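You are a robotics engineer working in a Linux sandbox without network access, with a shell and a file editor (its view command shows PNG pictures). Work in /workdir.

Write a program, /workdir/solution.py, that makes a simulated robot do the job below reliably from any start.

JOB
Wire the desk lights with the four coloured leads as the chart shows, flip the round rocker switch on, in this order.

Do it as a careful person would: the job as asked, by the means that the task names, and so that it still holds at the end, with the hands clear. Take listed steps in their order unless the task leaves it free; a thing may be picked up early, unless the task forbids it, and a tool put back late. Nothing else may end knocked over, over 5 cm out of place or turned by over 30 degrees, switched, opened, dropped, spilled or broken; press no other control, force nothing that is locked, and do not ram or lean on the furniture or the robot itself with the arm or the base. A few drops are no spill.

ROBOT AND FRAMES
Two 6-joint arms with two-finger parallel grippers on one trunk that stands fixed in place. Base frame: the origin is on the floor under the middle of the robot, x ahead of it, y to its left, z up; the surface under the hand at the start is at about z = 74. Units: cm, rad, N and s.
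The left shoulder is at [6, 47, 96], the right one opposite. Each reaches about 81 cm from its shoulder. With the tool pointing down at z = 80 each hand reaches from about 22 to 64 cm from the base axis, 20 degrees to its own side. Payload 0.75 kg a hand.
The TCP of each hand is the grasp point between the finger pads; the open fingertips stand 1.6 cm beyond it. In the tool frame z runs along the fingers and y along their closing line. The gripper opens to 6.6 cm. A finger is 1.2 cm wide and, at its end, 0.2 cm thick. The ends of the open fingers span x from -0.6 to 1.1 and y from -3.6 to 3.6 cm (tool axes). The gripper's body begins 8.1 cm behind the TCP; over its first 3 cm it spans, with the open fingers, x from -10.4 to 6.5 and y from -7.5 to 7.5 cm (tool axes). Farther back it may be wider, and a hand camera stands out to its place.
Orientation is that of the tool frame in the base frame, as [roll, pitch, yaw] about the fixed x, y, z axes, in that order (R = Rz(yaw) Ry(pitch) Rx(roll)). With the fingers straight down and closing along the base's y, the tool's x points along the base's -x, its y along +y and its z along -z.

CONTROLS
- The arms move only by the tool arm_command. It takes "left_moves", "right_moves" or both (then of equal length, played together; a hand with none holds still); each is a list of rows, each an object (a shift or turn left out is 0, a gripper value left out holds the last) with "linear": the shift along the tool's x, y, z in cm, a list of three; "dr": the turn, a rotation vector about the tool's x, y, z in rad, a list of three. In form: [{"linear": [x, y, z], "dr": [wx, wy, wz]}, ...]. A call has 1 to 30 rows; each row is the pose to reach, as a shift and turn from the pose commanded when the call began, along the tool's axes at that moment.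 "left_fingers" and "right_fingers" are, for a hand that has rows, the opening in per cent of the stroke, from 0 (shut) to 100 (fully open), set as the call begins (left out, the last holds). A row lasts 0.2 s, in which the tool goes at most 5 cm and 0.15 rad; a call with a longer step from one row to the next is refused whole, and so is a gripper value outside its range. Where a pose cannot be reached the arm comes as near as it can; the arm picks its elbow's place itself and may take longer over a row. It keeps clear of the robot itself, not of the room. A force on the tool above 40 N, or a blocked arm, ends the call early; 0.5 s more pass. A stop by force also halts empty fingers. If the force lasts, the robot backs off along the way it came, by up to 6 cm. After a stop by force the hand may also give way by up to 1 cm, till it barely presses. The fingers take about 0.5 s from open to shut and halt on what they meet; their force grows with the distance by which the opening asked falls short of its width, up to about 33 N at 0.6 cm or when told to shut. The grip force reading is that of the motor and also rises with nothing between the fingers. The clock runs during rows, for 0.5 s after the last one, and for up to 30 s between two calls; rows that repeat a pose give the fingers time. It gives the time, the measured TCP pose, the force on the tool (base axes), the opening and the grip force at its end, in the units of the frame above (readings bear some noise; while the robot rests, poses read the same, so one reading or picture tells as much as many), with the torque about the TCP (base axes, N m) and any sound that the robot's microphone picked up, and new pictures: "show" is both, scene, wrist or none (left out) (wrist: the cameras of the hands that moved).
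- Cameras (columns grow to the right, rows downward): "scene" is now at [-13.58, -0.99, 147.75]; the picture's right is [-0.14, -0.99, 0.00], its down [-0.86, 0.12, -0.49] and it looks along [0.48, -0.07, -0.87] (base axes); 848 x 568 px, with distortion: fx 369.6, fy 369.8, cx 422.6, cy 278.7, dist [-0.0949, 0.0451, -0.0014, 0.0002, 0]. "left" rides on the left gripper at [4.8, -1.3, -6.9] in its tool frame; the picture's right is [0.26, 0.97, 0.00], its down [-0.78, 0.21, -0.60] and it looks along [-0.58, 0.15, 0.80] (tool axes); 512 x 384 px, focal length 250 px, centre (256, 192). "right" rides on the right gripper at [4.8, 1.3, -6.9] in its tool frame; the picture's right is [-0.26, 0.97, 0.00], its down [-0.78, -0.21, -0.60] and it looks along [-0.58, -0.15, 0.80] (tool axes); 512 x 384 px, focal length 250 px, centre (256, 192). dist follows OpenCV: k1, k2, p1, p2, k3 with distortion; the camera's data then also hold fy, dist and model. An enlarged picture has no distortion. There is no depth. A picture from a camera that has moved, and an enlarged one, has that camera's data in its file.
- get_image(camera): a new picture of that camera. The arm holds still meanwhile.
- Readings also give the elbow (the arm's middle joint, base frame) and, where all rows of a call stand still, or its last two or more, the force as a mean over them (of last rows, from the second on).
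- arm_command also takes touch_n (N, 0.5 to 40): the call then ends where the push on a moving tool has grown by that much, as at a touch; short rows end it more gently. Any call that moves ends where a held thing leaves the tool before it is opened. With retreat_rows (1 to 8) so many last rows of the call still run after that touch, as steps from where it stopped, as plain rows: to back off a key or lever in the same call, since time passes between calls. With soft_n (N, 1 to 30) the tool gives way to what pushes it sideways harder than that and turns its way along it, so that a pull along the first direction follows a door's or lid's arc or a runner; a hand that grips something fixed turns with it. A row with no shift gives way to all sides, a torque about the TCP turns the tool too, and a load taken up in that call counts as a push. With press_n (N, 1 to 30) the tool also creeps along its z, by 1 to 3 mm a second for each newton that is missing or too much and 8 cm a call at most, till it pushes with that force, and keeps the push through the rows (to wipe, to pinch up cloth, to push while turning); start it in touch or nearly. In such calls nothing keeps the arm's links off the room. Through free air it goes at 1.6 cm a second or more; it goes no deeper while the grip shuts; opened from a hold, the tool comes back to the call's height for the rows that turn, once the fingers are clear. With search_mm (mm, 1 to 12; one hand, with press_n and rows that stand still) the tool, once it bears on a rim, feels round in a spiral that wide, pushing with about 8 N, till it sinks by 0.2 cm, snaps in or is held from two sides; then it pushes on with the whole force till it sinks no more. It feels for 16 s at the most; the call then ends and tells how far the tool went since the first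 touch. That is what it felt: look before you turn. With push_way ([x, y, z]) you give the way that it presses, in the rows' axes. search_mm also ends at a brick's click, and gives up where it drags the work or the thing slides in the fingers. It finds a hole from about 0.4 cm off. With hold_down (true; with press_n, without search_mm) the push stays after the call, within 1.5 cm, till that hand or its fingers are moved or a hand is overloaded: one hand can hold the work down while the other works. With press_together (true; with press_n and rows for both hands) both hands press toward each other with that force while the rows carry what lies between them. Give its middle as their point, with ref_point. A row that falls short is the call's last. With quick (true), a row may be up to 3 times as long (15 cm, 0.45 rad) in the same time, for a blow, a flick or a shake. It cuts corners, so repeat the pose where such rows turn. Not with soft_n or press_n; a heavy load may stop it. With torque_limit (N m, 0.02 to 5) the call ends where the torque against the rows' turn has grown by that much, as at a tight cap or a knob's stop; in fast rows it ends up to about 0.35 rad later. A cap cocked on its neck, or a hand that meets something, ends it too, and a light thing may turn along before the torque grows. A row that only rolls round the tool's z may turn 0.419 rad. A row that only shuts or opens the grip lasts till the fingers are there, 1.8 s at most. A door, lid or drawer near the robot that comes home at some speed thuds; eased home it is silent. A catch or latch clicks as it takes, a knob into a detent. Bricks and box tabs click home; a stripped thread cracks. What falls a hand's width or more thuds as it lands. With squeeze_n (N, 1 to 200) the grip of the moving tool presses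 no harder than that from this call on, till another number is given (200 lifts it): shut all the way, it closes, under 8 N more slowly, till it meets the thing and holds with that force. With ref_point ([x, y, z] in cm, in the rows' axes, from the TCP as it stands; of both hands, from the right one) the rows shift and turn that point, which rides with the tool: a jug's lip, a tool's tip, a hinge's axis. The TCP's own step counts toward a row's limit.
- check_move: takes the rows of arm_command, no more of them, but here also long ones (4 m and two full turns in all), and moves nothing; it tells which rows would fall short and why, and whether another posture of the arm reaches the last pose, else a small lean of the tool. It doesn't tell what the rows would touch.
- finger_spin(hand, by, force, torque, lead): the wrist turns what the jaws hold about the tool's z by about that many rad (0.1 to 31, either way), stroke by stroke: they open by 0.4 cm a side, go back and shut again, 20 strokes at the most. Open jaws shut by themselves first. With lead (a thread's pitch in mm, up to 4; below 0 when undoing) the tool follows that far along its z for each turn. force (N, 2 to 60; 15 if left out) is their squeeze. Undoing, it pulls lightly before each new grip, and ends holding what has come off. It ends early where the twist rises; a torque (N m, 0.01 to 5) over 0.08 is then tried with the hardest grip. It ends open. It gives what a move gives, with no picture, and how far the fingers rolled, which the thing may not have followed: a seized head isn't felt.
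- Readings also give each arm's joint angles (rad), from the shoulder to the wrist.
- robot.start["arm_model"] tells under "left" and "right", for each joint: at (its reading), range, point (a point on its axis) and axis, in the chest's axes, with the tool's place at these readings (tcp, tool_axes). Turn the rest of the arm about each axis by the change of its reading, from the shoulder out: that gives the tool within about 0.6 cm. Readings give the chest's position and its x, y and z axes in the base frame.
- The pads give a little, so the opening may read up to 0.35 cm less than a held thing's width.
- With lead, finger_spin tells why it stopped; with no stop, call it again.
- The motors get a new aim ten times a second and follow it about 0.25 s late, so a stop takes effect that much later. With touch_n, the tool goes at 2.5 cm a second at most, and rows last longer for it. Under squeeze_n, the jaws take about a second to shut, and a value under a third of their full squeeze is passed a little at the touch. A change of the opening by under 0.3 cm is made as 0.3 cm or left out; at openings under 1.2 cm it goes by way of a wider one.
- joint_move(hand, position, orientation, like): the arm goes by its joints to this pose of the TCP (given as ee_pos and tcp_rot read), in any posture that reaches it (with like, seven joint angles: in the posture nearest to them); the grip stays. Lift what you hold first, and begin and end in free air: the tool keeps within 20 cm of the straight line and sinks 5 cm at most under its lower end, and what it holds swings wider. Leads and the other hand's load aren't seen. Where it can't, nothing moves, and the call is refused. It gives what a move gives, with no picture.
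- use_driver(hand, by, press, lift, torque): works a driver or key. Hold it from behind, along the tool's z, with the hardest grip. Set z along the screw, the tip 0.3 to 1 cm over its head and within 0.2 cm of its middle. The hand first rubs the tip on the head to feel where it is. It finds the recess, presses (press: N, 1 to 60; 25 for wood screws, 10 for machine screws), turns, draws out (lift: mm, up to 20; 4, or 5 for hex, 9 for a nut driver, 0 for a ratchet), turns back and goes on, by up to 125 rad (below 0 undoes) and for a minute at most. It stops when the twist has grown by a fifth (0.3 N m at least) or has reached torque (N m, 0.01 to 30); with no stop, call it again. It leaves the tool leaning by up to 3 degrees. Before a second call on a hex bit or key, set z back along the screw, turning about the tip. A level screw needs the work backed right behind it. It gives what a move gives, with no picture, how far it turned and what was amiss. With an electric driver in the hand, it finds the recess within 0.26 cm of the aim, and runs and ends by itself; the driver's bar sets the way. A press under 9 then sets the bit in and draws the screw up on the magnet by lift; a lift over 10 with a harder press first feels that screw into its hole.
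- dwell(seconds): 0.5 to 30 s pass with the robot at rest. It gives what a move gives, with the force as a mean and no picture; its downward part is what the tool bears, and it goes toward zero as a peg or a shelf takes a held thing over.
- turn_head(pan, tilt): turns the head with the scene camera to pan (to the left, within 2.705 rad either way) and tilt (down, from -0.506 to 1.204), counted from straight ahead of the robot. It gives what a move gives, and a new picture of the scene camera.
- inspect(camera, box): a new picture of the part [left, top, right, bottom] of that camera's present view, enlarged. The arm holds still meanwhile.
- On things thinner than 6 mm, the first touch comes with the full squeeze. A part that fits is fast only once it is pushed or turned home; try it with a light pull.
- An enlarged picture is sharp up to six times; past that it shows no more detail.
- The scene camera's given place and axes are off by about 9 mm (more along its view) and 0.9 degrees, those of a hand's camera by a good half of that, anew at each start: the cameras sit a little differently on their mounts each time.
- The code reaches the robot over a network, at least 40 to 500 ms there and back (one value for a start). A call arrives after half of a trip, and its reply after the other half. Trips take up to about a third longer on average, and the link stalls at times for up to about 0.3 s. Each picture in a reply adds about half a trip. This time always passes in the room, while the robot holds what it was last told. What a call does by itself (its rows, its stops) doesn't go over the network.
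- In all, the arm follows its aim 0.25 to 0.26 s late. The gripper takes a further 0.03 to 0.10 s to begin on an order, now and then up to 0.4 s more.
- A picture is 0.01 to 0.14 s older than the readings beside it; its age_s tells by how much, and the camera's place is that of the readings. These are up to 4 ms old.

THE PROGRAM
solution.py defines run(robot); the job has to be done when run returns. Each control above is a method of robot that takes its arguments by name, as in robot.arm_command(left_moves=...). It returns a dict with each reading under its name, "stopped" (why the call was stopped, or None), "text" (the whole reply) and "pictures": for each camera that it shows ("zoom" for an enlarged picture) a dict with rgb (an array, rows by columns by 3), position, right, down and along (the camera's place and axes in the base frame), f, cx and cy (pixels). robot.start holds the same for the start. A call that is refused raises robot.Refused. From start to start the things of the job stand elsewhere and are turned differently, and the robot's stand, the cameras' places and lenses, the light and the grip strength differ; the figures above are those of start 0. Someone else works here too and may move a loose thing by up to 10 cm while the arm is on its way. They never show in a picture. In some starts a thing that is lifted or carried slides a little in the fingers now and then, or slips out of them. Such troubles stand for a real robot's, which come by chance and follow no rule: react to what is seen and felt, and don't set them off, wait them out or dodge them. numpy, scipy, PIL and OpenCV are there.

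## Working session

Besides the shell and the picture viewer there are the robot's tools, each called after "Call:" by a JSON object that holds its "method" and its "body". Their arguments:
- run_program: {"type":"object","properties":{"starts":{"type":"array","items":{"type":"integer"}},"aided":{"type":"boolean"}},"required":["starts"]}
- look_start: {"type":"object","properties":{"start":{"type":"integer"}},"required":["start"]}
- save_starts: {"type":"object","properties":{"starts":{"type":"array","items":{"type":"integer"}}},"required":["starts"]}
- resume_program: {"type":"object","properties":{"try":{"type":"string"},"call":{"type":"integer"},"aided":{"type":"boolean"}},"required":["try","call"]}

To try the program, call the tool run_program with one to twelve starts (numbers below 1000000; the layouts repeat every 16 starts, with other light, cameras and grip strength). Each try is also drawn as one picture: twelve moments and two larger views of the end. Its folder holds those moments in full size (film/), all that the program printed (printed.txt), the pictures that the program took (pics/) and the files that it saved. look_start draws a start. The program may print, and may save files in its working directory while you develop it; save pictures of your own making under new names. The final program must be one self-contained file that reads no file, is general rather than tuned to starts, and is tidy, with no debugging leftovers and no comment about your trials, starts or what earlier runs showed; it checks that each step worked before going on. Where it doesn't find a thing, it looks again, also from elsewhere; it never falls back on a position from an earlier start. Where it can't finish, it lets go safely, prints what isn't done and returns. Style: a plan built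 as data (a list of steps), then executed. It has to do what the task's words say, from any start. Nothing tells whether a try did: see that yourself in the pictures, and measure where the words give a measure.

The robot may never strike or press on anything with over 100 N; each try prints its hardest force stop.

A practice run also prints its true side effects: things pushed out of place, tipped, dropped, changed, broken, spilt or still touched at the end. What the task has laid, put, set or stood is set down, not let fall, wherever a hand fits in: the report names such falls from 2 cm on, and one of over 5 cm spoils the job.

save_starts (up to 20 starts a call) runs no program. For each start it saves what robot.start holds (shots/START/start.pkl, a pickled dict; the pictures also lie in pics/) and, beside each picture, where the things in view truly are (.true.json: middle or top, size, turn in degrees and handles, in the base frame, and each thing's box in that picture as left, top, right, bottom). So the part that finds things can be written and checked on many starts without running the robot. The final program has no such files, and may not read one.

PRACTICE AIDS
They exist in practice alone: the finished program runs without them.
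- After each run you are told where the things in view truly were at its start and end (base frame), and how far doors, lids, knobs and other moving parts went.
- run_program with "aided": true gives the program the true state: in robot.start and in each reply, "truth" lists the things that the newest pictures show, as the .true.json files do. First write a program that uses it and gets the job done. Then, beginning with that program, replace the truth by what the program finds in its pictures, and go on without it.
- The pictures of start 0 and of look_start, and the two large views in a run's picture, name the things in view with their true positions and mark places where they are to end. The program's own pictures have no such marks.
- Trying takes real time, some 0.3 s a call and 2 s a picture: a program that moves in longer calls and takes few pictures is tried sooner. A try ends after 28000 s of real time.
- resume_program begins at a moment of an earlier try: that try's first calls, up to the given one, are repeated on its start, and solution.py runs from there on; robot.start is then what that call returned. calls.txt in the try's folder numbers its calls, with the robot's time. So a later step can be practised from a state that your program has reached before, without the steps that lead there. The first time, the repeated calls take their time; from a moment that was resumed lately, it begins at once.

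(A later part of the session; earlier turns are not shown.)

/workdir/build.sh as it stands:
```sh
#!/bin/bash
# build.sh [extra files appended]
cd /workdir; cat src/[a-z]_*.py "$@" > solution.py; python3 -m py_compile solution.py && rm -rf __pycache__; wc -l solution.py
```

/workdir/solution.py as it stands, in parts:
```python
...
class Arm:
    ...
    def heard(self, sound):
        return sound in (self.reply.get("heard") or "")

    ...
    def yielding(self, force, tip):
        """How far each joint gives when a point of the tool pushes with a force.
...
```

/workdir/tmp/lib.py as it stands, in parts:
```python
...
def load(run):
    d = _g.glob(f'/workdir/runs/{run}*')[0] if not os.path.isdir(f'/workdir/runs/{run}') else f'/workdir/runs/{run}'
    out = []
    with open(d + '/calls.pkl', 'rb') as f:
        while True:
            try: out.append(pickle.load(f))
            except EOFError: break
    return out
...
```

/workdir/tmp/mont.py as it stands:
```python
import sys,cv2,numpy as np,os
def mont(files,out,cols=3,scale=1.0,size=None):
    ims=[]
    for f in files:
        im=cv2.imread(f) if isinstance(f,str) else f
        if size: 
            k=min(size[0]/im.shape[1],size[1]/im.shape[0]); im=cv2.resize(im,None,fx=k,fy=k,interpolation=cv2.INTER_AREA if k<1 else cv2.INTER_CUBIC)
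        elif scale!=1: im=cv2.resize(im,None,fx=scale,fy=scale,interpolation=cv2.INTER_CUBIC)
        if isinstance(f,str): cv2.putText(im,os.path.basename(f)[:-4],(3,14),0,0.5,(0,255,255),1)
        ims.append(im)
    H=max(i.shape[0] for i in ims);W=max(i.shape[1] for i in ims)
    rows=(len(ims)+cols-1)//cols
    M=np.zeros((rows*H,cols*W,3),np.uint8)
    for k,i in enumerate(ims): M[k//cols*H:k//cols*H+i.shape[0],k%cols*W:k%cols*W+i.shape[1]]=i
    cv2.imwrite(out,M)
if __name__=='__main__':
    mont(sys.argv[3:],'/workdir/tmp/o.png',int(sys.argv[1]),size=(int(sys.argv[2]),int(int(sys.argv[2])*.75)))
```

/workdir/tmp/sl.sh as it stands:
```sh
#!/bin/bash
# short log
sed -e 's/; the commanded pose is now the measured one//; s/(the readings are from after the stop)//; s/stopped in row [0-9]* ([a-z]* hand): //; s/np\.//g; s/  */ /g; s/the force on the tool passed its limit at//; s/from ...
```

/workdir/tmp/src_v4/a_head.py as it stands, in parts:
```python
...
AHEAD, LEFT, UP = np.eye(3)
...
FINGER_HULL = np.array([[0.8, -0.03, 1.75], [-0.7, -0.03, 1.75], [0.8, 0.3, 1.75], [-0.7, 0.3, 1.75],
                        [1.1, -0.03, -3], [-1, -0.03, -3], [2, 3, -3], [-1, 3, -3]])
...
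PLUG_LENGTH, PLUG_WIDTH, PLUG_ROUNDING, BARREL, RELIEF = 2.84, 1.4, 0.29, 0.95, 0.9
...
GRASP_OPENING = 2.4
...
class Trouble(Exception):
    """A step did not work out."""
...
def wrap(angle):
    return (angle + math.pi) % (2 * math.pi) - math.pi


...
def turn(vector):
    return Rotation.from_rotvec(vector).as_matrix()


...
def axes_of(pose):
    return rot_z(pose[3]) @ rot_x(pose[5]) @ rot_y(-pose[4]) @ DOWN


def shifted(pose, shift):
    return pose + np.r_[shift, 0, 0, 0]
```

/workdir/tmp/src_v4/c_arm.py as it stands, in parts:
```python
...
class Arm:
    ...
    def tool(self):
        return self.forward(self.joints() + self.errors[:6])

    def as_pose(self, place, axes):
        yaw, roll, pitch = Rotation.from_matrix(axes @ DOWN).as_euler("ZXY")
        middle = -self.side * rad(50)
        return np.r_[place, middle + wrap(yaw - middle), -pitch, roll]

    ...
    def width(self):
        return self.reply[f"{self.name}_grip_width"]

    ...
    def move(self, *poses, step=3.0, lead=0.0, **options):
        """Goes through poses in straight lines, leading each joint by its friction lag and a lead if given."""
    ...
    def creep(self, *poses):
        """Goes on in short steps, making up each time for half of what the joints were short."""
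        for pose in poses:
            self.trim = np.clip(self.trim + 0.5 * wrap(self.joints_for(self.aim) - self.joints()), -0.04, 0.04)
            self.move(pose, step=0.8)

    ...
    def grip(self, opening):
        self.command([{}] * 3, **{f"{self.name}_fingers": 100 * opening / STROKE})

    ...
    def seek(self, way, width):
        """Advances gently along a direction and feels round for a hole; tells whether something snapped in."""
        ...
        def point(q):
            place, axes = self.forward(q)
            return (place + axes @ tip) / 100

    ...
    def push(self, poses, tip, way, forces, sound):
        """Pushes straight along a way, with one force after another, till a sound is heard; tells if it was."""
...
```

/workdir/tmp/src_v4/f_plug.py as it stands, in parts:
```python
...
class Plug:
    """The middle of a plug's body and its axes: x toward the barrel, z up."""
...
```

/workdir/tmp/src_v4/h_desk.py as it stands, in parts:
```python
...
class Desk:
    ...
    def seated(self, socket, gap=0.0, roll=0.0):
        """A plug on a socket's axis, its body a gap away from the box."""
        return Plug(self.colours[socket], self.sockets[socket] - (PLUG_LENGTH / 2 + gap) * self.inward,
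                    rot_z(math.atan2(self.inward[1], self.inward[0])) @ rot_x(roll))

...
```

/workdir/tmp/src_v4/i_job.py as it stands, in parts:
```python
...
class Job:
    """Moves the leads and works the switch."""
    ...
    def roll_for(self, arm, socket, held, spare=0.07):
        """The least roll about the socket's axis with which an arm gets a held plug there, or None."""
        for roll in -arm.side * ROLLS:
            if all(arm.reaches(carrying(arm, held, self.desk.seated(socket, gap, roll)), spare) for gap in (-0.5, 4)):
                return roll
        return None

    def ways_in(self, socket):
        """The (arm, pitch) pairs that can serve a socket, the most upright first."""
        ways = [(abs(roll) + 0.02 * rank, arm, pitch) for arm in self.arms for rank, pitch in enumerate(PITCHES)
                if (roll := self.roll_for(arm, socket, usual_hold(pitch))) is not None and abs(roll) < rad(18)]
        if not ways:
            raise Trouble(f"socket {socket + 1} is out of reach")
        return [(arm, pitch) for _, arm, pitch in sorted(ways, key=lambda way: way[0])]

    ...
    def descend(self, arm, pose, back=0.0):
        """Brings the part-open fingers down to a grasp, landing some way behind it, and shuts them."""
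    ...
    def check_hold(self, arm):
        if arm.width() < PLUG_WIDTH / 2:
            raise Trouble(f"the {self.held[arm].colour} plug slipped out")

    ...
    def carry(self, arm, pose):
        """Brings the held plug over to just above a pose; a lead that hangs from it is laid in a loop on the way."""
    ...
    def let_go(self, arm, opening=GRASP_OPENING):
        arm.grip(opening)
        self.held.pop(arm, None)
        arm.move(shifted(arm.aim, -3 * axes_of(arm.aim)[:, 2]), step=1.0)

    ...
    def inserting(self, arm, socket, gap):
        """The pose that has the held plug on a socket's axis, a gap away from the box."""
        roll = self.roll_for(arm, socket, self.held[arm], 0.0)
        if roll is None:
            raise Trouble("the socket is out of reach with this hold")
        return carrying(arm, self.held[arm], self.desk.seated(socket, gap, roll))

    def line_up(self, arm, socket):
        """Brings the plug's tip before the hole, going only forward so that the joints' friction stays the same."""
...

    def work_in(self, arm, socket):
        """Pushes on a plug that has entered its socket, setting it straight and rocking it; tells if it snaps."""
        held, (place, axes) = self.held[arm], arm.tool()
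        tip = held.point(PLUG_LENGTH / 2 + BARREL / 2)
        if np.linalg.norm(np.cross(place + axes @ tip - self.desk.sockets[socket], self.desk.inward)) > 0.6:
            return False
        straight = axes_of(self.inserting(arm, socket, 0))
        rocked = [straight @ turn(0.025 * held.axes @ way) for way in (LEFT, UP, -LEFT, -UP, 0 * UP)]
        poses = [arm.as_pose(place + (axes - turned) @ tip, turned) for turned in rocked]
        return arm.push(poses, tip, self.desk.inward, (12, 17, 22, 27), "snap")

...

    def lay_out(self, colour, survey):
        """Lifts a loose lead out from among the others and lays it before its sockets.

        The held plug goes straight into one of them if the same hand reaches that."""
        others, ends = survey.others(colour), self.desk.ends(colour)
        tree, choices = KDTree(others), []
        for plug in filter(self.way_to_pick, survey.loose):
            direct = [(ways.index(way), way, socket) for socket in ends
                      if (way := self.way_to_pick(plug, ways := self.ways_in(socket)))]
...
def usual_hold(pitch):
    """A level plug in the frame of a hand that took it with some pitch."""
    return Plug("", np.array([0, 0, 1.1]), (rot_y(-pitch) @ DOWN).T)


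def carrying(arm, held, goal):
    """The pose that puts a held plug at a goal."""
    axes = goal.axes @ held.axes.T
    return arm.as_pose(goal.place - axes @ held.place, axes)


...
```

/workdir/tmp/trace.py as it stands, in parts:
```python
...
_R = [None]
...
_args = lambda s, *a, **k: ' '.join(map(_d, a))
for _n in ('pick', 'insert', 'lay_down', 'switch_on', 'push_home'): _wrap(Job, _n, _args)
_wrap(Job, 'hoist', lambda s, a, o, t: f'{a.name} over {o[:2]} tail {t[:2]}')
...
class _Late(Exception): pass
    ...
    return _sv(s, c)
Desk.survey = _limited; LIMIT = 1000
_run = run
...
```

```bash
cd /workdir && tmp/sl.sh 017_start8 150 | sed -n '28,125p' | grep -v 'survey\|landing\|hoist'
```

```text
[137] grip -> 0 width 1.28 miss [-0.05 0.1 0. ]
[141] insert left 5
[145] measure_hold -> [0.07 0. 1.16] pitch 25.9
[151] measure_hold -> [0.07 0. 1.21] pitch 24.5
[155] seek 4 miss [ 0.01 -0.02 -0.04] pose [-0. 24. 0.]
[157] seek -> False went None pose [-2. 21. 3.] t 350.4
[157] yielding 12 after [-2.5, 4.1, 7.0] tip [48.21 -1.89 76.07] pose [-2. 21. 3.]
[158] yielding 17 after [-15.7, 7.3, 2.4] tip [48.18 -2.02 76.14] pose [-1. 25. 0.]
[159] yielding 22 after [-20.7, 7.9, 1.2] tip [48.23 -2.03 76.19] pose [-1. 25. 0.]
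[160] yielding 27 after [-26.4, 14.9, 1.0] tip [48.31 -2.04 76.24] pose [-1. 25. 1.]
[162] push -> False [-6.6, 9.6, 4.5] tip [48.37 -2.05 76.28]
[165] measure_hold -> [0.23 0. 1.02] pitch 17.2
[169] seek 6 miss [-0.02 -0.01 0.08] pose [-0. 17. -8.]
[170] seek -> False went [0.75, 0.07, -0.33] pose [-3. 13. -3.] t 387.4
[170] yielding 12 after [-6.7, 8.3, -2.8] tip [48.3 -2.06 76.16] pose [-3. 13. -3.]
[171] yielding 17 after [-17.5, 10.0, -6.2] tip [48.36 -2.07 76.27] pose [-1. 18. -8.]
[172] yielding 22 after [-18.7, 4.2, -3.9] tip [48.37 -2.11 76.25] pose [-1. 18. -8.]
[173] yielding 27 after [-25.4, 12.8, -6.5] tip [48.46 -2.17 76.23] pose [-1. 18. -8.]
[175] push -> False [-3.8, 5.7, -6.0] tip [49.13 -2.02 76.49]
Trying to wire the red lead: the plug did not snap in
[176] lay_down left <red [37.93 -1.92] 0 fit 0.00>
[180] grip -> 4.8 width 4.81 miss [-0.07 -0.11 0.01]
[187] pick right <red [39.58 -5.92] -20 fit 0.88> 0.35
[195] grip -> 0 width 1.28 miss [-0.15 -0.24 -0.15]
[199] insert right 5
[203] measure_hold -> [ 0.17 -0. 1.73] pitch 18.2
[209] measure_hold -> [ 0.15 -0. 1.79] pitch 17.0
[213] seek 4 miss [-0.03 0.06 0.04] pose [-0. 17. 0.]
[214] seek -> False went [0.53, -0.05, 0.11] pose [ 2. 13. -5.] t 500.2
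[214] yielding 12 after [-1.3, -1.6, 0.7] tip [48.04 -1.86 76.54] pose [ 2. 13. -5.]
[215] yielding 17 after [-7.3, 4.1, -11.4] tip [48.25 -1.86 76.88] pose [-1. 18. -0.]
[216] yielding 22 after [-12.1, 4.4, -9.3] tip [48.34 -1.92 76.99] pose [-1. 18. -0.]
[217] yielding 27 after [-16.9, -2.4, -11.8] tip [48.46 -1.94 77.02] pose [-1. 18. -0.]
[219] push -> True [-1.0, -2.0, -18.2] tip [48.97 -1.87 77.24]
[227] pick right <red [ 31.28 -30.02] -60 fit 0.86> 0.26
[234] grip -> 0 width 1.28 miss [-0.07 -0.04 0.02]
[235] insert right 7
[238] measure_hold -> [ 0.02 -0. 1.23] pitch 13.5
[242] seek 4 miss [0. 0.04 0.03] pose [-0. 14. 0.]
[243] seek -> False went [0.7, -0.16, 0.1] pose [-0. 10. -1.] t 565.4
[243] yielding 12 after [1.5, 1.5, 0.5] tip [ 47.91 -32.15 76.55] pose [-0. 10. -1.]
[245] push -> True [-2.3, 0.6, -4.6] tip [ 48.06 -32.2 76.57]
[256] pick left <yellow [43.68 17.69] -10 fit 0.87> 0.35
[263] grip -> 0 width 1.28 miss [-0.05 0.05 0.05]
[267] insert left 2
[271] measure_hold -> [0.08 0. 1.08] pitch 19.5
[275] seek 4 miss [ 0.03 -0.04 -0.01] pose [-0. 20. 0.]
[276] seek -> False went [0.64, -0.04, 0.18] pose [ 0. 18. 2.] t 658.2
[276] yielding 12 after [-0.9, 0.0, 3.5] tip [48.43 18.72 76.69] pose [ 0. 18. 2.]
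[278] push -> True [-3.9, 3.6, -5.1] tip [48.59 18.73 76.66]
[286] pick left <yellow [37.04 3.54] -50 fit 0.91> 0.35
[293] grip -> 0 width 1.28 miss [-0.21 -0.03 -0.16]
[294] insert left 4
[297] measure_hold -> [0.02 0. 1.29] pitch 18.3
[301] seek 4 miss [-0.02 0.05 0. ] pose [-0. 18. 0.]
[303] seek -> False went None pose [-0. 16. 2.] t 717.3
[303] yielding 12 after [-2.3, 1.8, 9.6] tip [48.36 4.37 76.24] pose [-1. 17. 1.]
[304] yielding 17 after [-17.9, 5.6, 2.3] tip [48.46 4.44 76.22] pose [-0. 19. 0.]
[305] yielding 22 after [-24.6, 9.6, 2.8] tip [48.43 4.39 76.22] pose [-0. 19. 1.]
[306] yielding 27 after [-27.6, 10.5, 0.8] tip [48.49 4.3 76.27] pose [-1. 19. 0.]
[308] push -> False [-8.1, 7.9, 7.9] tip [48.68 4.4 76.32]
[311] measure_hold -> [0.35 0. 1.1 ] pitch 12.0
[315] seek 6 miss [ 0.06 -0.02 -0.01] pose [-0. 12. -0.]
[316] seek -> False went [0.63, 0.04, -0.24] pose [-2. 8. 2.] t 748.6
[316] yielding 12 after [-3.2, 3.6, -1.5] tip [48.31 4.39 76.19] pose [-2. 8. 2.]
[317] yielding 17 after [-13.6, 2.2, -5.4] tip [48.43 4.45 76.17] pose [-0. 12. 0.]
[318] yielding 22 after [-20.9, 4.2, -4.9] tip [48.46 4.41 76.3 ] pose [-0. 13. 0.]
[319] yielding 27 after [-25.2, 8.4, -1.4] tip [48.58 4.41 76.34] pose [-1. 12. 0.]
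[321] push -> True [-10.6, 10.8, -6.4] tip [48.75 4.39 76.58]
[332] pick right <green [ 42.13 -23.7] 10 fit 0.90> 0.35
[339] grip -> 0 width 1.28 miss [-0.09 -0.02 0.01]
[343] insert right 6
[347] measure_hold -> [ 0.14 -0. 1.24] pitch 15.2
[351] seek 4 miss [-0.09 -0.04 0.1 ] pose [-0. 15. 0.]
[352] seek -> False went [0.32, -0.09, -0.08] pose [ 0. 13. -2.] t 848.7
[352] yielding 12 after [-1.1, -1.1, 5.4] tip [ 47.82 -15.58 76.36] pose [ 0. 13. -2.]
[353] yielding 17 after [-9.0, 2.2, -10.3] tip [ 47.91 -15.65 76.45] pose [-0. 15. -0.]
[355] push -> True [1.8, 2.3, -12.9] tip [ 48.37 -15.63 76.7 ]
[363] pick left <green [36.77 3.38] 30 fit 0.75> 0.35
```

```bash
cd /workdir && cat > tmp/ins.py <<'E'
import re,sys,glob
for d in sorted(sum((glob.glob(f'runs/{p}*') for p in sys.argv[1:]),[])):
    out=[];cur=None
    for l in open(d+'/log.txt'):
        if m:=re.match(r'\[\d+\] (?:insert) (\w)\w+ (\d)',l): cur=m[1].upper()+m[2]
        elif m:=re.match(r'\[\d+\] push_home (\d)',l): cur='H'+m[1]; out.append([cur,'h',0,False])
        elif m:=re.search(r'seek -> (\w+) went (None|\[)',l): out.append([cur,'n' if m[2]=='None' else '',9,m[1]=='True'])
        elif 'switch_on' in l: cur=None
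        elif cur and (m:=re.search(r'yielding (\d+)',l)): out[-1][2]=int(m[1])
        elif cur and (m:=re.search(r'push -> (\w+)',l)): out[-1][3]=m[1]=='True'
    print(d[5:].ljust(13),' '.join(f"{c}:{n}{f}{'' if ok else 'X'}" for c,n,f,ok in sorted(out,key=lambda o:o[0][1])))
E
python3 tmp/ins.py 016 017; for r in runs/016* runs/017*; do python3 - <<E
exec(open('/workdir/tmp/lib.py').read())
c=load('$r'[5:]); print('$r', max(max(x[2].get('left_grip_force',0),x[2].get('right_grip_force',0)) for x in c))
E
done
```

```text
016_start0    L0:12 L1:9X L2:9X L3:12 L4:12 L5:9X R6:17 R7:12
016_start12   L0:12 L1:12 L2:12 L3:22X L3:27X L3:27X L3:12 L4:12 L5:9X R6:12 R7:12
016_start14   L0:12 L1:9X L2:17 L3:9X R4:12 R5:12 R6:9X R7:17
016_start7    L0:12 L1:27X L1:27X L1:27X L1:9X L2:12 L3:17 L4:17 R5:9X R6:9X R7:12
017_start1    L0:9 L1:9 L2:9 L3:12 R4:17 R5:9 R6:9 R7:12
017_start10   L0:12 L1:9 L2:n22 L3:n17 L4:9 R5:9 R6:n9 R7:9
017_start3    L0:9 L1:9 L2:12 L3:12 L4:9 L5:9 R6:n22 R7:12
017_start4    L0:9 L1:12 L2:9 L3:9 R4:9 R5:9 R6:9 R7:12
017_start5    L0:12 L1:9 L2:9 L3:n22 R4:12 R5:n27 R6:9 R7:12
017_start8    L0:12 L1:12 L2:12 L3:17 L4:n27X L4:27 L5:n27X L5:27X R5:27 R6:17 R7:12
runs/016_start0 33.6
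runs/016_start12 33.7
runs/016_start14 31.8
runs/016_start7 27.7
runs/017_start1 25.8
runs/017_start10 25.9
runs/017_start3 33.8
runs/017_start4 27.7
runs/017_start5 24.6
runs/017_start8 30.7
```

```bash
cd /workdir && cat > tmp/t19.py <<'E'
exec(open('/workdir/tmp/lib.py').read())
for run in ['017_start10','017_start3','017_start5','017_start8']:
    c=load(run)
    for i,(n,kw,r) in enumerate(c):
        if 'search_mm' in kw:
            h='left' if 'left_moves' in kw else 'right'
            p=c[i-1][2]
            print(run[4:],i,h[0],'n' if not r['stopped'] else ' ',f"dt {r['time_s']-p['time_s']:.1f}", np.round(np.array(r[h+'_ee_pos'])-p[h+'_ee_pos'],2), np.round(np.degrees(wrap(np.array(r[h+'_tcp_rot'])-p[h+'_tcp_rot'])),1), r[h+'_force'], r.get('heard'))
c=load('017_start5'); print(c[316][2]['text'][:900])
E
python3 tmp/t19.py
```

```text
start10 162 l   dt 11.5 [ 1.3  -0.02  0.1 ] [-0.7 -1.8  0.1] [-4.0, -0.1, 6.7] None
start10 213 l   dt 10.0 [ 1.39 -0.03 -0.11] [ 0.2 -1.8  0.9] [-0.5, 0.5, 0.5] snap
start10 245 r   dt 15.9 [1.22 0.03 0.02] [ 0.7 -2.   2. ] [-1.6, -4.7, 0.0] snap
start10 315 r   dt 16.9 [ 1.58  0.1  -0.01] [-0.3 -1.6  3. ] [-3.2, -2.0, 4.2] snap
start10 346 l n dt 17.8 [ 1.09 -0.2  -0.06] [-1.9 -1.9 -0.1] [-16.4, 8.0, 4.4] None
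start10 375 l   dt 14.0 [ 1.34 -0.09 -0.02] [-2.7 -3.8 -0.9] [-1.1, 2.2, 0.6] snap
start10 406 r n dt 17.8 [1.42 0.2  0.06] [ 0.9 -2.2  1.7] [-12.9, -2.7, 0.3] snap
start10 431 l n dt 17.8 [ 1.08 -0.19  0.17] [-1.1 -2.8 -0.1] [-20.1, 12.0, 2.7] None
start3 91 l   dt 8.8 [ 1.24 -0.02  0.08] [-1.3 -1.6 -0.7] [-1.7, 0.5, 1.1] snap
start3 115 l   dt 14.1 [ 1.22 -0.17  0.08] [-0.9 -2.1  0.9] [-1.5, 0.1, 5.9] snap
start3 146 l   dt 11.3 [ 1.41 -0.3   0.07] [-4.1 -1.9 -2.4] [-0.2, 0.6, 1.2] snap
start3 170 r   dt 13.0 [ 1.08 -0.01  0.04] [ 1.1 -1.4  0.9] [-1.7, -1.5, 5.6] None
start3 203 l   dt 11.8 [ 1.09 -0.08  0.13] [-1.7 -1.8 -1.2] [-0.5, -0.2, 5.8] None
start3 229 l   dt 17.9 [ 1.4  -0.21  0.26] [-5.7 -3.  -0.8] [-1.4, 2.2, 1.3] snap
start3 260 r n dt 18.2 [ 0.97 -0.08  0.1 ] [ 3.  -3.   3.1] [-9.2, 0.6, -6.7] None
start3 289 l   dt 4.7 [ 1.13 -0.07  0.1 ] [-0.5 -1.2 -0.3] [-1.3, 1.0, 2.8] None
start5 89 l   dt 6.1 [ 1.35 -0.06  0.01] [-1.  -1.9 -0.9] [-2.2, 2.9, 2.9] snap
start5 113 r   dt 7.3 [1.23 0.09 0.02] [ 1.6 -3.2  0.5] [-0.3, -1.1, -0.1] None
start5 175 l   dt 9.4 [ 1.06 -0.03  0.04] [-0.5 -1.1 -0.9] [-3.4, 1.7, 5.2] None
start5 201 l   dt 11.1 [ 1.31 -0.04 -0.14] [-1.2 -2.5 -1.3] [-3.9, 3.3, 3.3] snap
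start5 232 r   dt 16.9 [ 1.45 -0.22  0.14] [ 2.6 -3.8  3.3] [-0.5, 0.4, -0.4] snap
start5 256 l n dt 24.2 [ 1.36 -0.12 -0.13] [-3.  -3.9 -3.4] [-12.2, -1.8, -4.8] None
start5 316 r n dt 17.6 [ 1.06 -0.1  -0.08] [ 1.1 -3.4  1.1] [-7.3, 0.7, -0.4] None
start5 346 r   dt 14.5 [ 1.19 -0.12  0.26] [ 0.6 -2.8  1.2] [-1.5, 0.2, 1.0] None
start8 91 l   dt 7.0 [ 1.17 -0.13 -0.06] [-0.9 -1.4  0. ] [1.9, -2.0, -1.3] None
start8 117 l   dt 12.0 [ 1.34 -0.16  0.18] [-0.3 -2.8  0.6] [-2.6, 1.1, 6.6] None
start8 156 l n dt 18.0 [ 1.1  -0.27 -0.3 ] [-3.2 -4.  -3.2] [-18.3, 10.2, -10.1] None
start8 170 l   dt 17.6 [ 1.19 -0.21 -0.33] [-4.4 -4.6 -4. ] [-6.7, 8.3, -2.8] None
start8 214 r   dt 12.0 [1.19 0.06 0.14] [ 4.9 -3.9  2.7] [-1.3, -1.6, 0.7] None
start8 243 r   dt 18.0 [ 1.21 -0.19 -0.04] [ 2.  -3.6  0.6] [1.5, 1.5, 0.5] None
start8 276 l   dt 15.2 [ 1.13 -0.21  0.09] [-2.3 -2.1 -0.2] [-0.9, 0.0, 3.5] None
start8 302 l n dt 18.1 [ 1.26 -0.16 -0.37] [-1.4 -2.  -0.6] [-8.2, 0.9, 7.9] None
start8 316 l   dt 12.1 [ 1.27 -0.16 -0.32] [-2.3 -3.7 -1.6] [-3.2, 3.6, -1.5] None
start8 352 r   dt 11.7 [ 0.86 -0.01 -0.16] [ 2.3 -1.5  0.9] [-1.1, -1.1, 5.4] None
start8 381 l   dt 9.4 [ 0.82 -0.08 -0.02] [-1.6 -1.4 -1.1] [-2.3, 2.0, 5.1] None
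time_s: 661.0
left_ee_pos: [29.23, 43.07, 98.52]
left_tcp_rot: [-3.13, -0.014, -3.054]
left_force: [0.7, 0.1, 0.2]
left_mean force: [0.15, -0.14, 0.03]
left_torque: [0.0, -0.01, 0.01]
left_grip_width: 6.59
left_grip_force: 0.1
left_joint angles: [0.155, -0.368, 0.0, 2.197, 0.016, 1.323, 0.239]
left_elbow: [0.78, 47.79, 126.1]
right_ee_pos: [50.96, -10.98, 77.72]
right_tcp_rot: [-3.091, 0.314, -3.1]
right_force: [-7.3, 0.7, -0.4]
right_mean force: [-12.94, -5.56, 2.46]
right_torque: [0.14, 0.09, 0.02]
right_grip_width: 1.3
right_grip_force: 24.0
right_joint angles: [0.759, 0.876, 0.0, 1.178, -0.311, 0.904, 0.894]
right_elbow: [25.5, -28.49, 110.6]
right joints allow a turn about the tool's z of: [2.094, -3.84]
the right tool went since the first touch: [0.52, -0.15, 0.03]
chest position: [-0.01, 0.01, 95.99]
chest axes: [[1.0, 0.0, 0.0002], [0.0, 1.0, 0.0], [-0.0002, 0.0, 1.0]]
head pan, 
```

```bash
cd /workdir && python3 - <<'E'
import re
p='src/i_job.py'; s=open(p).read()
a=s.index('    def work_in(self, arm, socket):'); b=s.index('    def lay_out(self')
s=s[:a]+'''    def entered(self, arm, socket):
        """Whether the held plug's barrel is in a socket."""
        place, axes = arm.tool()
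        offset = place + axes @ self.held[arm].point(PLUG_LENGTH / 2 + BARREL / 2) - self.desk.sockets[socket]
        return offset @ self.desk.inward > -0.3 and np.linalg.norm(np.cross(offset, self.desk.inward)) < 0.6

    def work_in(self, arm, socket, forces=(12, 17, 22)):
        """Pushes on a plug that has entered its socket, setting it straight and rocking it; tells if it snaps."""
        held, (place, axes) = self.held[arm], arm.tool()
        tip = held.point(PLUG_LENGTH / 2 + BARREL / 2)
        straight = axes_of(self.inserting(arm, socket, 0))
        rocked = [straight @ turn(0.025 * held.axes @ way) for way in (LEFT, UP, -LEFT, -UP, 0 * UP)]
        poses = [arm.as_pose(place + (axes - turned) @ tip, turned) for turned in rocked]
        return arm.push(poses, tip, self.desk.inward, forces, "snap")

    def shove(self, arm, socket):
        """Takes a stiff plug by its neck, where the fingers can't slide, and pushes harder; tells if it snaps."""
        held = self.held[arm]
        neck = Plug(held.colour, FINGER_HULL[1] * [1, 0, 1] + held.axes @ [PLUG_LENGTH / 2 + 0.2, 0, 0.5], held.axes)
        arm.grip(GRASP_OPENING)
        self.held[arm] = neck
        arm.move(self.inserting(arm, socket, 1.2), step=0.6)
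        arm.creep(*(self.inserting(arm, socket, gap) for gap in (0.9, 0.6, 0.3)))
        arm.grip(0)
        return self.work_in(arm, socket, (15, 20, 25, 30))

    def insert(self, arm, socket):
        """Feels the held plug into a socket and pushes it in till it snaps."""
        self.carry(arm, self.inserting(arm, socket, 4))
        for again in (False, True):
            self.line_up(arm, socket)
            if arm.seek(self.desk.inward, 6 if again else 4) or self.entered(arm, socket) and (
                    self.work_in(arm, socket) or again and self.shove(arm, socket)):
                self.let_go(arm)
                return
            self.check_hold(arm)
            arm.move(shifted(arm.aim, -1.5 * self.desk.inward), step=0.5)
        raise Trouble("the plug did not snap in")

    def push_home(self, socket, gap):
        """Takes a plug that is only part way in and pushes it on, or puts it in anew."""
        arm, pitch = self.ways_in(socket)[0]
        held = usual_hold(pitch)
        pose = carrying(arm, held, self.desk.seated(socket, gap, self.roll_for(arm, socket, held)))
        arm.move(shifted(pose, 9 * UP - 3 * self.desk.inward), step=4.0)
        self.descend(arm, pose)
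        self.held[arm] = Plug(self.desk.colours[socket], held.place, held.axes)
        if self.work_in(arm, socket):
            self.let_go(arm)
        else:
            arm.move(shifted(arm.aim, -3 * self.desk.inward), step=0.5)
            self.insert(arm, socket)

'''+s[b:]
open(p,'w').write(s)
E
cat > tmp/exp.py <<'E'
REPLAY = ('017_start8', 157)
def _insert(self, arm, socket, _old=Job.insert):
    if _R[0].n < 135: return _old(self, arm, socket)
    self.carry(arm, self.inserting(arm, socket, 4)); self.line_up(arm, socket); arm.seek(self.desk.inward, 4)
    def truth(tag):
        r = _R[0].get_image(camera=arm.name); print(tag, [(t['name'], t) for t in r.get('truth', []) if 'red' in str(t)])
    print('entered', self.entered(arm, socket)); truth('after seek')
    ok = self.work_in(arm, socket); truth('after work_in')
    if not ok:
        ok = self.shove(arm, socket); truth('after shove')
    print('OK', ok, arm.width())
    self.let_go(arm); truth('end')
    raise _Late()
Job.insert = _insert
E
sed -i "s/^for _n in ('pick', 'insert', 'lay_down', 'switch_on', 'push_home')/for _n in ('pick', 'insert', 'lay_down', 'switch_on', 'push_home', 'shove')/; s/LIMIT = 1000/LIMIT = 2000/" tmp/trace.py
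./build.sh tmp/dev.py tmp/trace.py tmp/exp.py; grep -n '' runs/017_start8/calls.txt | sed -n '155,160p' | cut -c1-150
```

```text
1677 solution.py
155:155 331.2 s arm_command
156:156 349.2 s arm_command
157:157 350.4 s joint_move
158:158 352.7 s arm_command
159:159 354.8 s arm_command
160:160 356.9 s arm_command
```

Call:
{"method": "resume_program", "body": {"try": "017_start8", "call": 157, "aided": true}}

```text
start 8: the program ran to its end; ended at 403 s after 21 calls; force stops 0; side effects: none; picture: runs/018_start8/film.png
truly, at the start (base frame, cm): blue lead middle [29.2, -3.3, 74.5]; blue plug middle [42.6, -3.5, 74.7], turned -101.0 degrees; blue plug middle [40.0, -9.1, 74.7], turned -108.0 degrees; red lead middle [30.4, 7.3, 74.3]; red plug middle [42.4, 12.2, 74.7], turned -85.0 degrees; red plug middle [42.8, 5.8, 74.7], turned -85.0 degrees; green lead middle [29.8, -16.6, 74.3]; green plug middle [42.5, -17.4, 74.7], turned -108.0 degrees; green plug middle [40.6, -23.4, 74.7], turned -108.0 degrees; yellow lead middle [31.1, 21.4, 74.4]; yellow plug middle [43.6, 23.9, 74.7], turned -91.0 degrees; yellow plug middle [43.5, 17.8, 74.7], turned -94.0 degrees; round rocker switch middle [51.8, 1.5, 79.0], turned to -10.0 degrees (shut -10.0, open 10.0); wiring chart middle [65.1, 6.5, 87.3], turned -90.0 degrees; try square middle [67.6, 43.6, 74.7], turned -85.0 degrees
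truly, at the end (base frame, cm): blue lead middle [34.2, 32.2, 76.5]; blue plug middle [46.5, 23.8, 76.3], turned -90.0 degrees; red lead middle [31.9, -3.8, 74.7]; red plug middle [39.9, -6.1, 74.7], turned -112.0 degrees; red plug middle [46.4, -1.8, 76.3], turned -88.0 degrees; green lead middle [29.8, -16.5, 74.3]; green plug middle [42.5, -17.4, 74.7], turned -108.0 degrees; green plug middle [40.6, -23.4, 74.7], turned -108.0 degrees; yellow lead middle [31.1, 21.6, 74.3]; yellow plug middle [43.6, 23.9, 74.7], turned -91.0 degrees; yellow plug middle [43.5, 17.9, 74.7], turned -97.0 degrees; round rocker switch middle [51.8, 1.5, 79.0], turned to -10.0 degrees (shut -10.0, open 10.0); wiring chart middle [65.1, 6.5, 87.3], turned -90.0 degrees
truly, parts that move: round rocker switch turns from -10 (shut) to 10 (open) degrees: -10 at the start, -10 to -10 on the way, -10 at the end
real 83
```

```bash
cd /workdir && tail -22 runs/018_start8/log.txt | cut -c1-700
```

```text
OK True 0.0
[176]   grip -> 2.4 width 2.41 miss [0.05 0.01 0.01]
end [('red lead', {'name': 'red lead', 'centre': [31.9, -3.8, 74.7], 'corners': [[44.2, -1.9, 76.3], [24.8, 1.3, 74.2], [24.7, -5.4, 74.4], [36.0, -7.6, 75.0]], 'top_z': 76.3}), ('red plug', {'name': 'red plug', 'centre': [39.9, -6.1, 74.7], 'size': [1.4, 1.4, 4.8], 'yaw': -112.0, 'tilt': 90, 'foot_top_z': [74.0, 75.4]}), ('red plug', {'name': 'red plug', 'centre': [46.4, -1.8, 76.3], 'size': [1.4, 1.4, 4.8], 'yaw': -88.0, 'tilt': 92, 'foot_top_z': [75.5, 77.1]})]
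Traceback (most recent call last):
  File "solution.py", line 1659, in run
    try: _run(_R[0])
         ~~~~^^^^^^^
  File "solution.py", line 1584, in run
    left = [step.what for step in execute(job, wiring(job))]
                                  ~~~~~~~^^^^^^^^^^^^^^^^^^
  File "solution.py", line 1566, in execute
    step.action(attempt)
    ~~~~~~~~~~~^^^^^^^^^
  File "solution.py", line 1447, in wire
    self.lay_out(colour, survey)
    ~~~~~~~~~~~~^^^^^^^^^^^^^^^^
  File "solution.py", line 1410, in lay_out
    self.insert(arm, socket)
    ~~~~~~~~~~~^^^^^^^^^^^^^
  File "solution.py", line 1676, in _insert
    raise _Late()
<run_path>._Late
```

```bash
cd /workdir && sed -n '/^entered/,/^OK/p' runs/018_start8/log.txt | sed -E "s/\('red lead', \{[^}]*\}\), //; s/'name': 'red plug', //g; s/'size': \[[^]]*\], //g" | cut -c1-330
```

```text
entered True
after seek [('red plug', {'centre': [39.6, -5.6, 74.7], 'yaw': -111.0, 'tilt': 90, 'foot_top_z': [74.0, 75.4]}), ('red plug', {'centre': [46.1, -1.7, 76.0], 'yaw': -91.0, 'tilt': 102, 'foot_top_z': [74.8, 77.2]})]
[158] yielding 12 after [-2.5, 4.1, 7.0] tip [48.21 -1.89 76.07] pose [-2. 21.  3.]
[159] yielding 17 after [-19.2, 9.4, 1.7] tip [48.21 -2.08 76.25] pose [-1. 25.  0.]
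[160] yielding 22 after [-20.4, 9.2, 0.3] tip [48.24 -2.04 76.22] pose [-1. 25.  0.]
[162]   push -> False [-8.4, 11.8, 4.3] tip [48.26 -1.98 76.2 ]
after work_in [('red plug', {'centre': [39.5, -5.7, 74.7], 'yaw': -109.0, 'tilt': 90, 'foot_top_z': [74.0, 75.4]}), ('red plug', {'centre': [46.1, -1.8, 76.0], 'yaw': -89.0, 'tilt': 101, 'foot_top_z': [74.8, 77.2]})]
[163] shove left 5
[164]   grip -> 2.4 width 2.38 miss [ 0.07 -0.16 -0.03]
[169]   grip -> 0 width 0.0 miss [-0.07 -0.04 -0.1 ]
[169] yielding 15 after [-4.0, 7.0, 1.2] tip [48.11 -1.78 76.72] pose [-0. 24. -0.]
[170] yielding 20 after [-18.2, 8.9, -0.4] tip [48.81 -1.19 76.61] pose [-0. 25.  1.]
[171] yielding 25 after [-23.5, 12.3, 1.9] tip [48.72 -1.57 77.04] pose [-1. 25.  1.]
[172] yielding 30 after [-23.3, 14.0, 2.1] tip [48.93 -2.07 77.64] pose [-2. 26.  1.]
   [call 173] heard: snap
[174]   push -> True [-4.9, 7.4, 1.1] tip [51.82 -1.09 79.09]
after shove [('red plug', {'centre': [39.9, -6.1, 74.7], 'yaw': -112.0, 'tilt': 90, 'foot_top_z': [74.0, 75.4]}), ('red plug', {'centre': [46.4, -1.8, 76.3], 'yaw': -88.0, 'tilt': 92, 'foot_top_z': [75.5, 77.1]})]
OK True 0.0
```

```bash
cd /workdir && cat > tmp/exp.py <<'E'
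REPLAY = ('@RUN@', @N@)
def _truth(arm, tag):
    r = _R[0].get_image(camera=arm.name); p = arm.tool()[0]
    t = min((t for t in r.get('truth', []) if 'plug' in t['name']), key=lambda t: np.linalg.norm(t['centre'] - p))
    h = _J[0].held[arm]
    print('T', tag, t['centre'], t['yaw'], t['tilt'], 'read', p + arm.tool()[1] @ h.place, np.degrees(arm.pose()[3:]).round(), arm.reply[f'{arm.name}_force'])
_J = [None]
def _push(self, poses, tip, way, forces, sound):
    done = False; goal = poses[-1][:3] + axes_of(poses[-1]) @ tip
    for force in forces:
        self.move(*poses, lead=self.yielding(force * way, tip))
        done = self.heard(sound)
        _truth(self, f'level {force}')
        if done: break
        place, axes = self.tool()
        miss = np.cross(way, np.cross(goal - place - axes @ tip, way))
        poses = [shifted(pose, miss) for pose in poses]
    return done
def _work_in(self, arm, socket, _old=Job.work_in):
    if _R[0].n < REPLAY[1]: return _old(self, arm, socket)
    _J[0] = self; print('T socket', self.desk.sockets[socket]); _truth(arm, 'after seek')
    held, (place, axes) = self.held[arm], arm.tool()
    straight = axes_of(self.inserting(arm, socket, 0))
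    middle = place + axes @ held.point(PLUG_LENGTH / 2) - PLUG_LENGTH / 2 * self.desk.inward
    middle[2] = self.desk.sockets[socket, 2]
    rocked = [straight @ turn(0.025 * held.axes @ way) for way in (LEFT, UP, -LEFT, -UP, 0 * UP)]
    poses = [arm.as_pose(middle - turned @ held.place, turned) for turned in rocked]
    print('T OK', _push(arm, poses, held.place, self.desk.inward, (10, 13, 16, 19, 22, 25), "snap"))
    raise _Late()
Job.work_in = _work_in
E
cat > tmp/mkexp.sh <<'E'
#!/bin/bash
cd /workdir; (cat tmp/src_v4/[a-z]_*.py tmp/dev.py; sed "s/, 'shove'//" tmp/trace.py; sed "s/@RUN@/$1/; s/@N@/$2/" tmp/exp.py) > solution.py; python3 -m py_compile solution.py; rm -rf __pycache__
E
chmod +x tmp/mkexp.sh; tmp/mkexp.sh 017_start8 157
```

```text
(no output)
```

Call:
{"method": "resume_program", "body": {"try": "017_start8", "call": 157, "aided": true}}

```text
start 8: the program ran to its end; ended at 380 s after 11 calls; force stops 0; side effects: red lead b is still touched; picture: runs/019_start8/film.png
truly, at the start (base frame, cm): blue lead middle [29.2, -3.3, 74.5]; blue plug middle [42.6, -3.5, 74.7], turned -101.0 degrees; blue plug middle [40.0, -9.1, 74.7], turned -108.0 degrees; red lead middle [30.4, 7.3, 74.3]; red plug middle [42.4, 12.2, 74.7], turned -85.0 degrees; red plug middle [42.8, 5.8, 74.7], turned -85.0 degrees; green lead middle [29.8, -16.6, 74.3]; green plug middle [42.5, -17.4, 74.7], turned -108.0 degrees; green plug middle [40.6, -23.4, 74.7], turned -108.0 degrees; yellow lead middle [31.1, 21.4, 74.4]; yellow plug middle [43.6, 23.9, 74.7], turned -91.0 degrees; yellow plug middle [43.5, 17.8, 74.7], turned -94.0 degrees; round rocker switch middle [51.8, 1.5, 79.0], turned to -10.0 degrees (shut -10.0, open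 10.0); wiring chart middle [65.1, 6.5, 87.3], turned -90.0 degrees; try square middle [67.6, 43.6, 74.7], turned -85.0 degrees
truly, at the end (base frame, cm): blue lead middle [34.2, 32.2, 76.5]; red lead middle [31.8, -3.6, 74.8]; red plug middle [39.7, -5.6, 74.7], turned -111.0 degrees; red plug middle [46.5, -1.7, 76.5], turned -91.0 degrees; green lead middle [29.8, -16.5, 74.3]; green plug middle [42.5, -17.4, 74.7], turned -108.0 degrees; green plug middle [40.6, -23.4, 74.7], turned -108.0 degrees; yellow lead middle [31.1, 21.6, 74.3]; yellow plug middle [43.6, 23.9, 74.7], turned -91.0 degrees; yellow plug middle [43.5, 17.9, 74.7], turned -97.0 degrees; wiring chart middle [65.1, 6.5, 87.3], turned -90.0 degrees
truly, parts that move: round rocker switch turns from -10 (shut) to 10 (open) degrees: -10 at the start, -10 to -10 on the way, -10 at the end
real 55
```

```bash
cd /workdir && grep '^T ' runs/019_start8/log.txt | cut -c1-200
```

```text
T socket [47.87 -1.85 76.64]
T after seek [46.1, -1.7, 76.0] -91.0 101 read [46.32 -1.83 76.19] [-2. 21.  3.] [-2.5, 4.1, 7.0]
T level 10 [46.1, -1.6, 75.9] -91.0 103 read [46.27 -1.9  76.2 ] [-2. 25.  1.] [-12.6, 4.9, -5.1]
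T level 13 [46.1, -1.6, 76.0] -92.0 101 read [46.21 -1.9  76.29] [-2. 25.  1.] [-12.5, 1.8, -8.5]
T level 16 [46.1, -1.6, 76.0] -93.0 100 read [46.27 -1.89 76.37] [-3. 25.  1.] [-11.1, -1.9, -10.7]
T level 19 [46.1, -1.6, 76.3] -92.0 92 read [46.32 -1.92 76.76] [-2. 25.  1.] [-14.6, 2.2, -11.2]
T level 22 [46.5, -1.7, 76.5] -91.0 89 read [46.77 -1.94 76.91] [-2. 26.  0.] [-12.5, 1.0, -14.3]
T OK True
```

```bash
cd /workdir && sed -i 's/poses = \[shifted(pose, miss) for/poses = [shifted(pose, 1.5 * miss) for/; s/(10, 13, 16, 19, 22, 25)/range(10, 27, 2)/' tmp/exp.py && tmp/mkexp.sh 017_start8 303
```

```text
(no output)
```

Call:
{"method": "resume_program", "body": {"try": "017_start8", "call": 303, "aided": true}}

```text
start 8: the program ran to its end; ended at 749 s after 9 calls; force stops 0; side effects: yellow lead a is still touched; picture: runs/020_start8/film.png
truly, at the start (base frame, cm): blue lead middle [29.2, -3.3, 74.5]; blue plug middle [42.6, -3.5, 74.7], turned -101.0 degrees; blue plug middle [40.0, -9.1, 74.7], turned -108.0 degrees; red lead middle [30.4, 7.3, 74.3]; red plug middle [42.4, 12.2, 74.7], turned -85.0 degrees; red plug middle [42.8, 5.8, 74.7], turned -85.0 degrees; green lead middle [29.8, -16.6, 74.3]; green plug middle [42.5, -17.4, 74.7], turned -108.0 degrees; green plug middle [40.6, -23.4, 74.7], turned -108.0 degrees; yellow lead middle [31.1, 21.4, 74.4]; yellow plug middle [43.6, 23.9, 74.7], turned -91.0 degrees; yellow plug middle [43.5, 17.8, 74.7], turned -94.0 degrees; round rocker switch middle [51.8, 1.5, 79.0], turned to -10.0 degrees (shut -10.0, open 10.0); wiring chart middle [65.1, 6.5, 87.3], turned -90.0 degrees; try square middle [67.6, 43.6, 74.7], turned -85.0 degrees
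truly, at the end (base frame, cm): blue lead middle [34.3, 32.2, 76.8]; blue plug middle [46.5, 23.8, 76.5], turned -90.0 degrees; red lead middle [35.2, -16.7, 75.0]; red plug middle [46.5, -1.7, 76.5], turned -89.0 degrees; red plug middle [46.5, -32.0, 76.4], turned -90.0 degrees; green lead middle [31.8, -20.7, 74.3]; green plug middle [45.4, -18.2, 74.7], turned -98.0 degrees; green plug middle [41.9, -23.6, 74.7], turned -78.0 degrees; yellow lead middle [34.1, 10.7, 76.8]; yellow plug middle [46.4, 4.7, 76.5], turned 89.0 degrees; yellow plug middle [46.5, 19.0, 76.4], turned -91.0 degrees; wiring chart middle [65.1, 6.5, 87.3], turned -90.0 degrees; try square middle [67.6, 43.6, 74.7], turned -85.0 degrees
truly, parts that move: round rocker switch turns from -10 (shut) to 10 (open) degrees: -10 at the start, -10 to -10 on the way, -10 at the end
Trying to wire the red lead: the plug did not snap in
real 63
```

```bash
cd /workdir && grep '^T ' runs/020_start8/log.txt | cut -c1-200;  tmp/mkexp.sh 017_start5 317
```

```text
T socket [47.91  4.54 76.64]
T after seek [46.1, 4.7, 76.1] 90.0 100 read [46.47  4.39 76.3 ] [-1. 17.  1.] [-2.3, 1.8, 9.6]
T level 10 [46.1, 4.7, 76.0] 90.0 101 read [46.73  4.44 76.28] [-1. 19.  0.] [-12.2, 3.5, -4.8]
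T level 12 [46.1, 4.7, 76.1] 89.0 98 read [46.71  4.48 76.33] [-2. 19.  1.] [-10.7, 1.1, -9.7]
T level 14 [46.1, 4.7, 76.3] 89.0 94 read [46.77  4.55 76.54] [-1. 19.  1.] [-11.9, 0.7, -7.7]
T level 16 [46.4, 4.7, 76.5] 89.0 88 read [47.08  4.55 76.7 ] [-1. 19.  1.] [-14.1, 0.7, -11.9]
T OK True
```

Call:
{"method": "resume_program", "body": {"try": "017_start5", "call": 317, "aided": true}}

```text
start 5: the program ran to its end; ended at 694 s after 11 calls; force stops 1, the hardest at 40 N; side effects: red lead a is still touched; picture: runs/021_start5/film.png
truly, at the start (base frame, cm): blue lead middle [32.6, -24.8, 74.3]; blue plug middle [40.8, -14.9, 74.7], turned -54.0 degrees; blue plug middle [44.5, -20.1, 74.7], turned -54.0 degrees; red lead middle [33.8, 8.5, 74.3]; red plug middle [46.7, 13.2, 74.7], turned -102.0 degrees; red plug middle [45.4, 6.9, 74.7], turned -102.0 degrees; green lead middle [26.1, -33.5, 74.2]; green plug middle [38.9, -33.6, 74.7], turned -106.0 degrees; green plug middle [37.3, -39.8, 74.7], turned -105.0 degrees; yellow lead middle [29.3, 22.5, 74.3]; yellow plug middle [42.0, 21.0, 74.7], turned -111.0 degrees; yellow plug middle [39.7, 15.0, 74.7], turned -111.0 degrees; round rocker switch middle [56.8, -8.5, 79.0], turned to -10.0 degrees (shut -10.0, open 10.0); wiring chart middle [70.5, -1.8, 87.3], turned -88.0 degrees
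truly, at the end (base frame, cm): blue lead middle [39.2, 21.9, 75.2]; blue plug middle [51.5, 13.8, 76.3], turned 90.0 degrees; blue plug middle [51.5, 27.0, 76.4], turned 90.0 degrees; red lead middle [32.9, -21.2, 75.4]; red plug middle [51.4, -11.8, 76.4], turned 91.0 degrees; red plug middle [34.9, -38.3, 74.7], turned -160.0 degrees; green lead middle [40.7, -8.4, 75.4]; green plug middle [51.5, -25.5, 76.4], turned -90.0 degrees; green plug middle [51.4, 4.2, 76.3], turned 91.0 degrees; yellow lead middle [39.1, 2.4, 74.9]; yellow plug middle [51.5, 9.0, 76.4], turned -91.0 degrees; yellow plug middle [51.5, -5.3, 76.4], turned -91.0 degrees; round rocker switch middle [56.8, -8.5, 79.0], turned to -10.0 degrees (shut -10.0, open 10.0); wiring chart middle [70.5, -1.8, 87.3], turned -88.0 degrees; baluster middle [17.5, 73.7, 79.2], turned -90.0 degrees; baluster middle [17.5, 77.7, 79.2], turned -90.0 degrees
truly, parts that move: round rocker switch turns from -10 (shut) to 10 (open) degrees: -10 at the start, -10 to -10 on the way, -10 at the end
real 63
```

```bash
cd /workdir && grep '^T ' runs/021_start5/log.txt | cut -c1-200
```

```text
T socket [ 53.04 -11.73  75.83]
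T after seek [51.1, -11.7, 76.4] 91.0 90 read [ 51.38 -11.59  75.85] [ 1. 15. -1.] [-1.5, -1.0, 6.4]
T level 10 [51.1, -11.7, 76.3] 90.0 94 read [ 51.39 -11.57  75.68] [-0. 19. -0.] [-6.0, 4.0, 1.0]
T level 12 [51.1, -11.7, 76.3] 90.0 93 read [ 51.38 -11.63  75.68] [ 0. 18. -1.] [-8.1, 3.1, -1.2]
T level 14 [51.1, -11.7, 76.3] 90.0 93 read [ 51.39 -11.68  75.58] [ 0. 18. -1.] [-8.0, 3.8, -2.3]
T level 16 [51.1, -11.7, 76.3] 91.0 92 read [ 51.4  -11.64  75.73] [ 0. 18. -1.] [-8.4, 5.0, -7.7]
T level 18 [51.4, -11.8, 76.4] 91.0 91 read [ 51.69 -11.69  75.77] [ 0. 18. -1.] [-6.7, 6.7, -10.5]
T OK True
```

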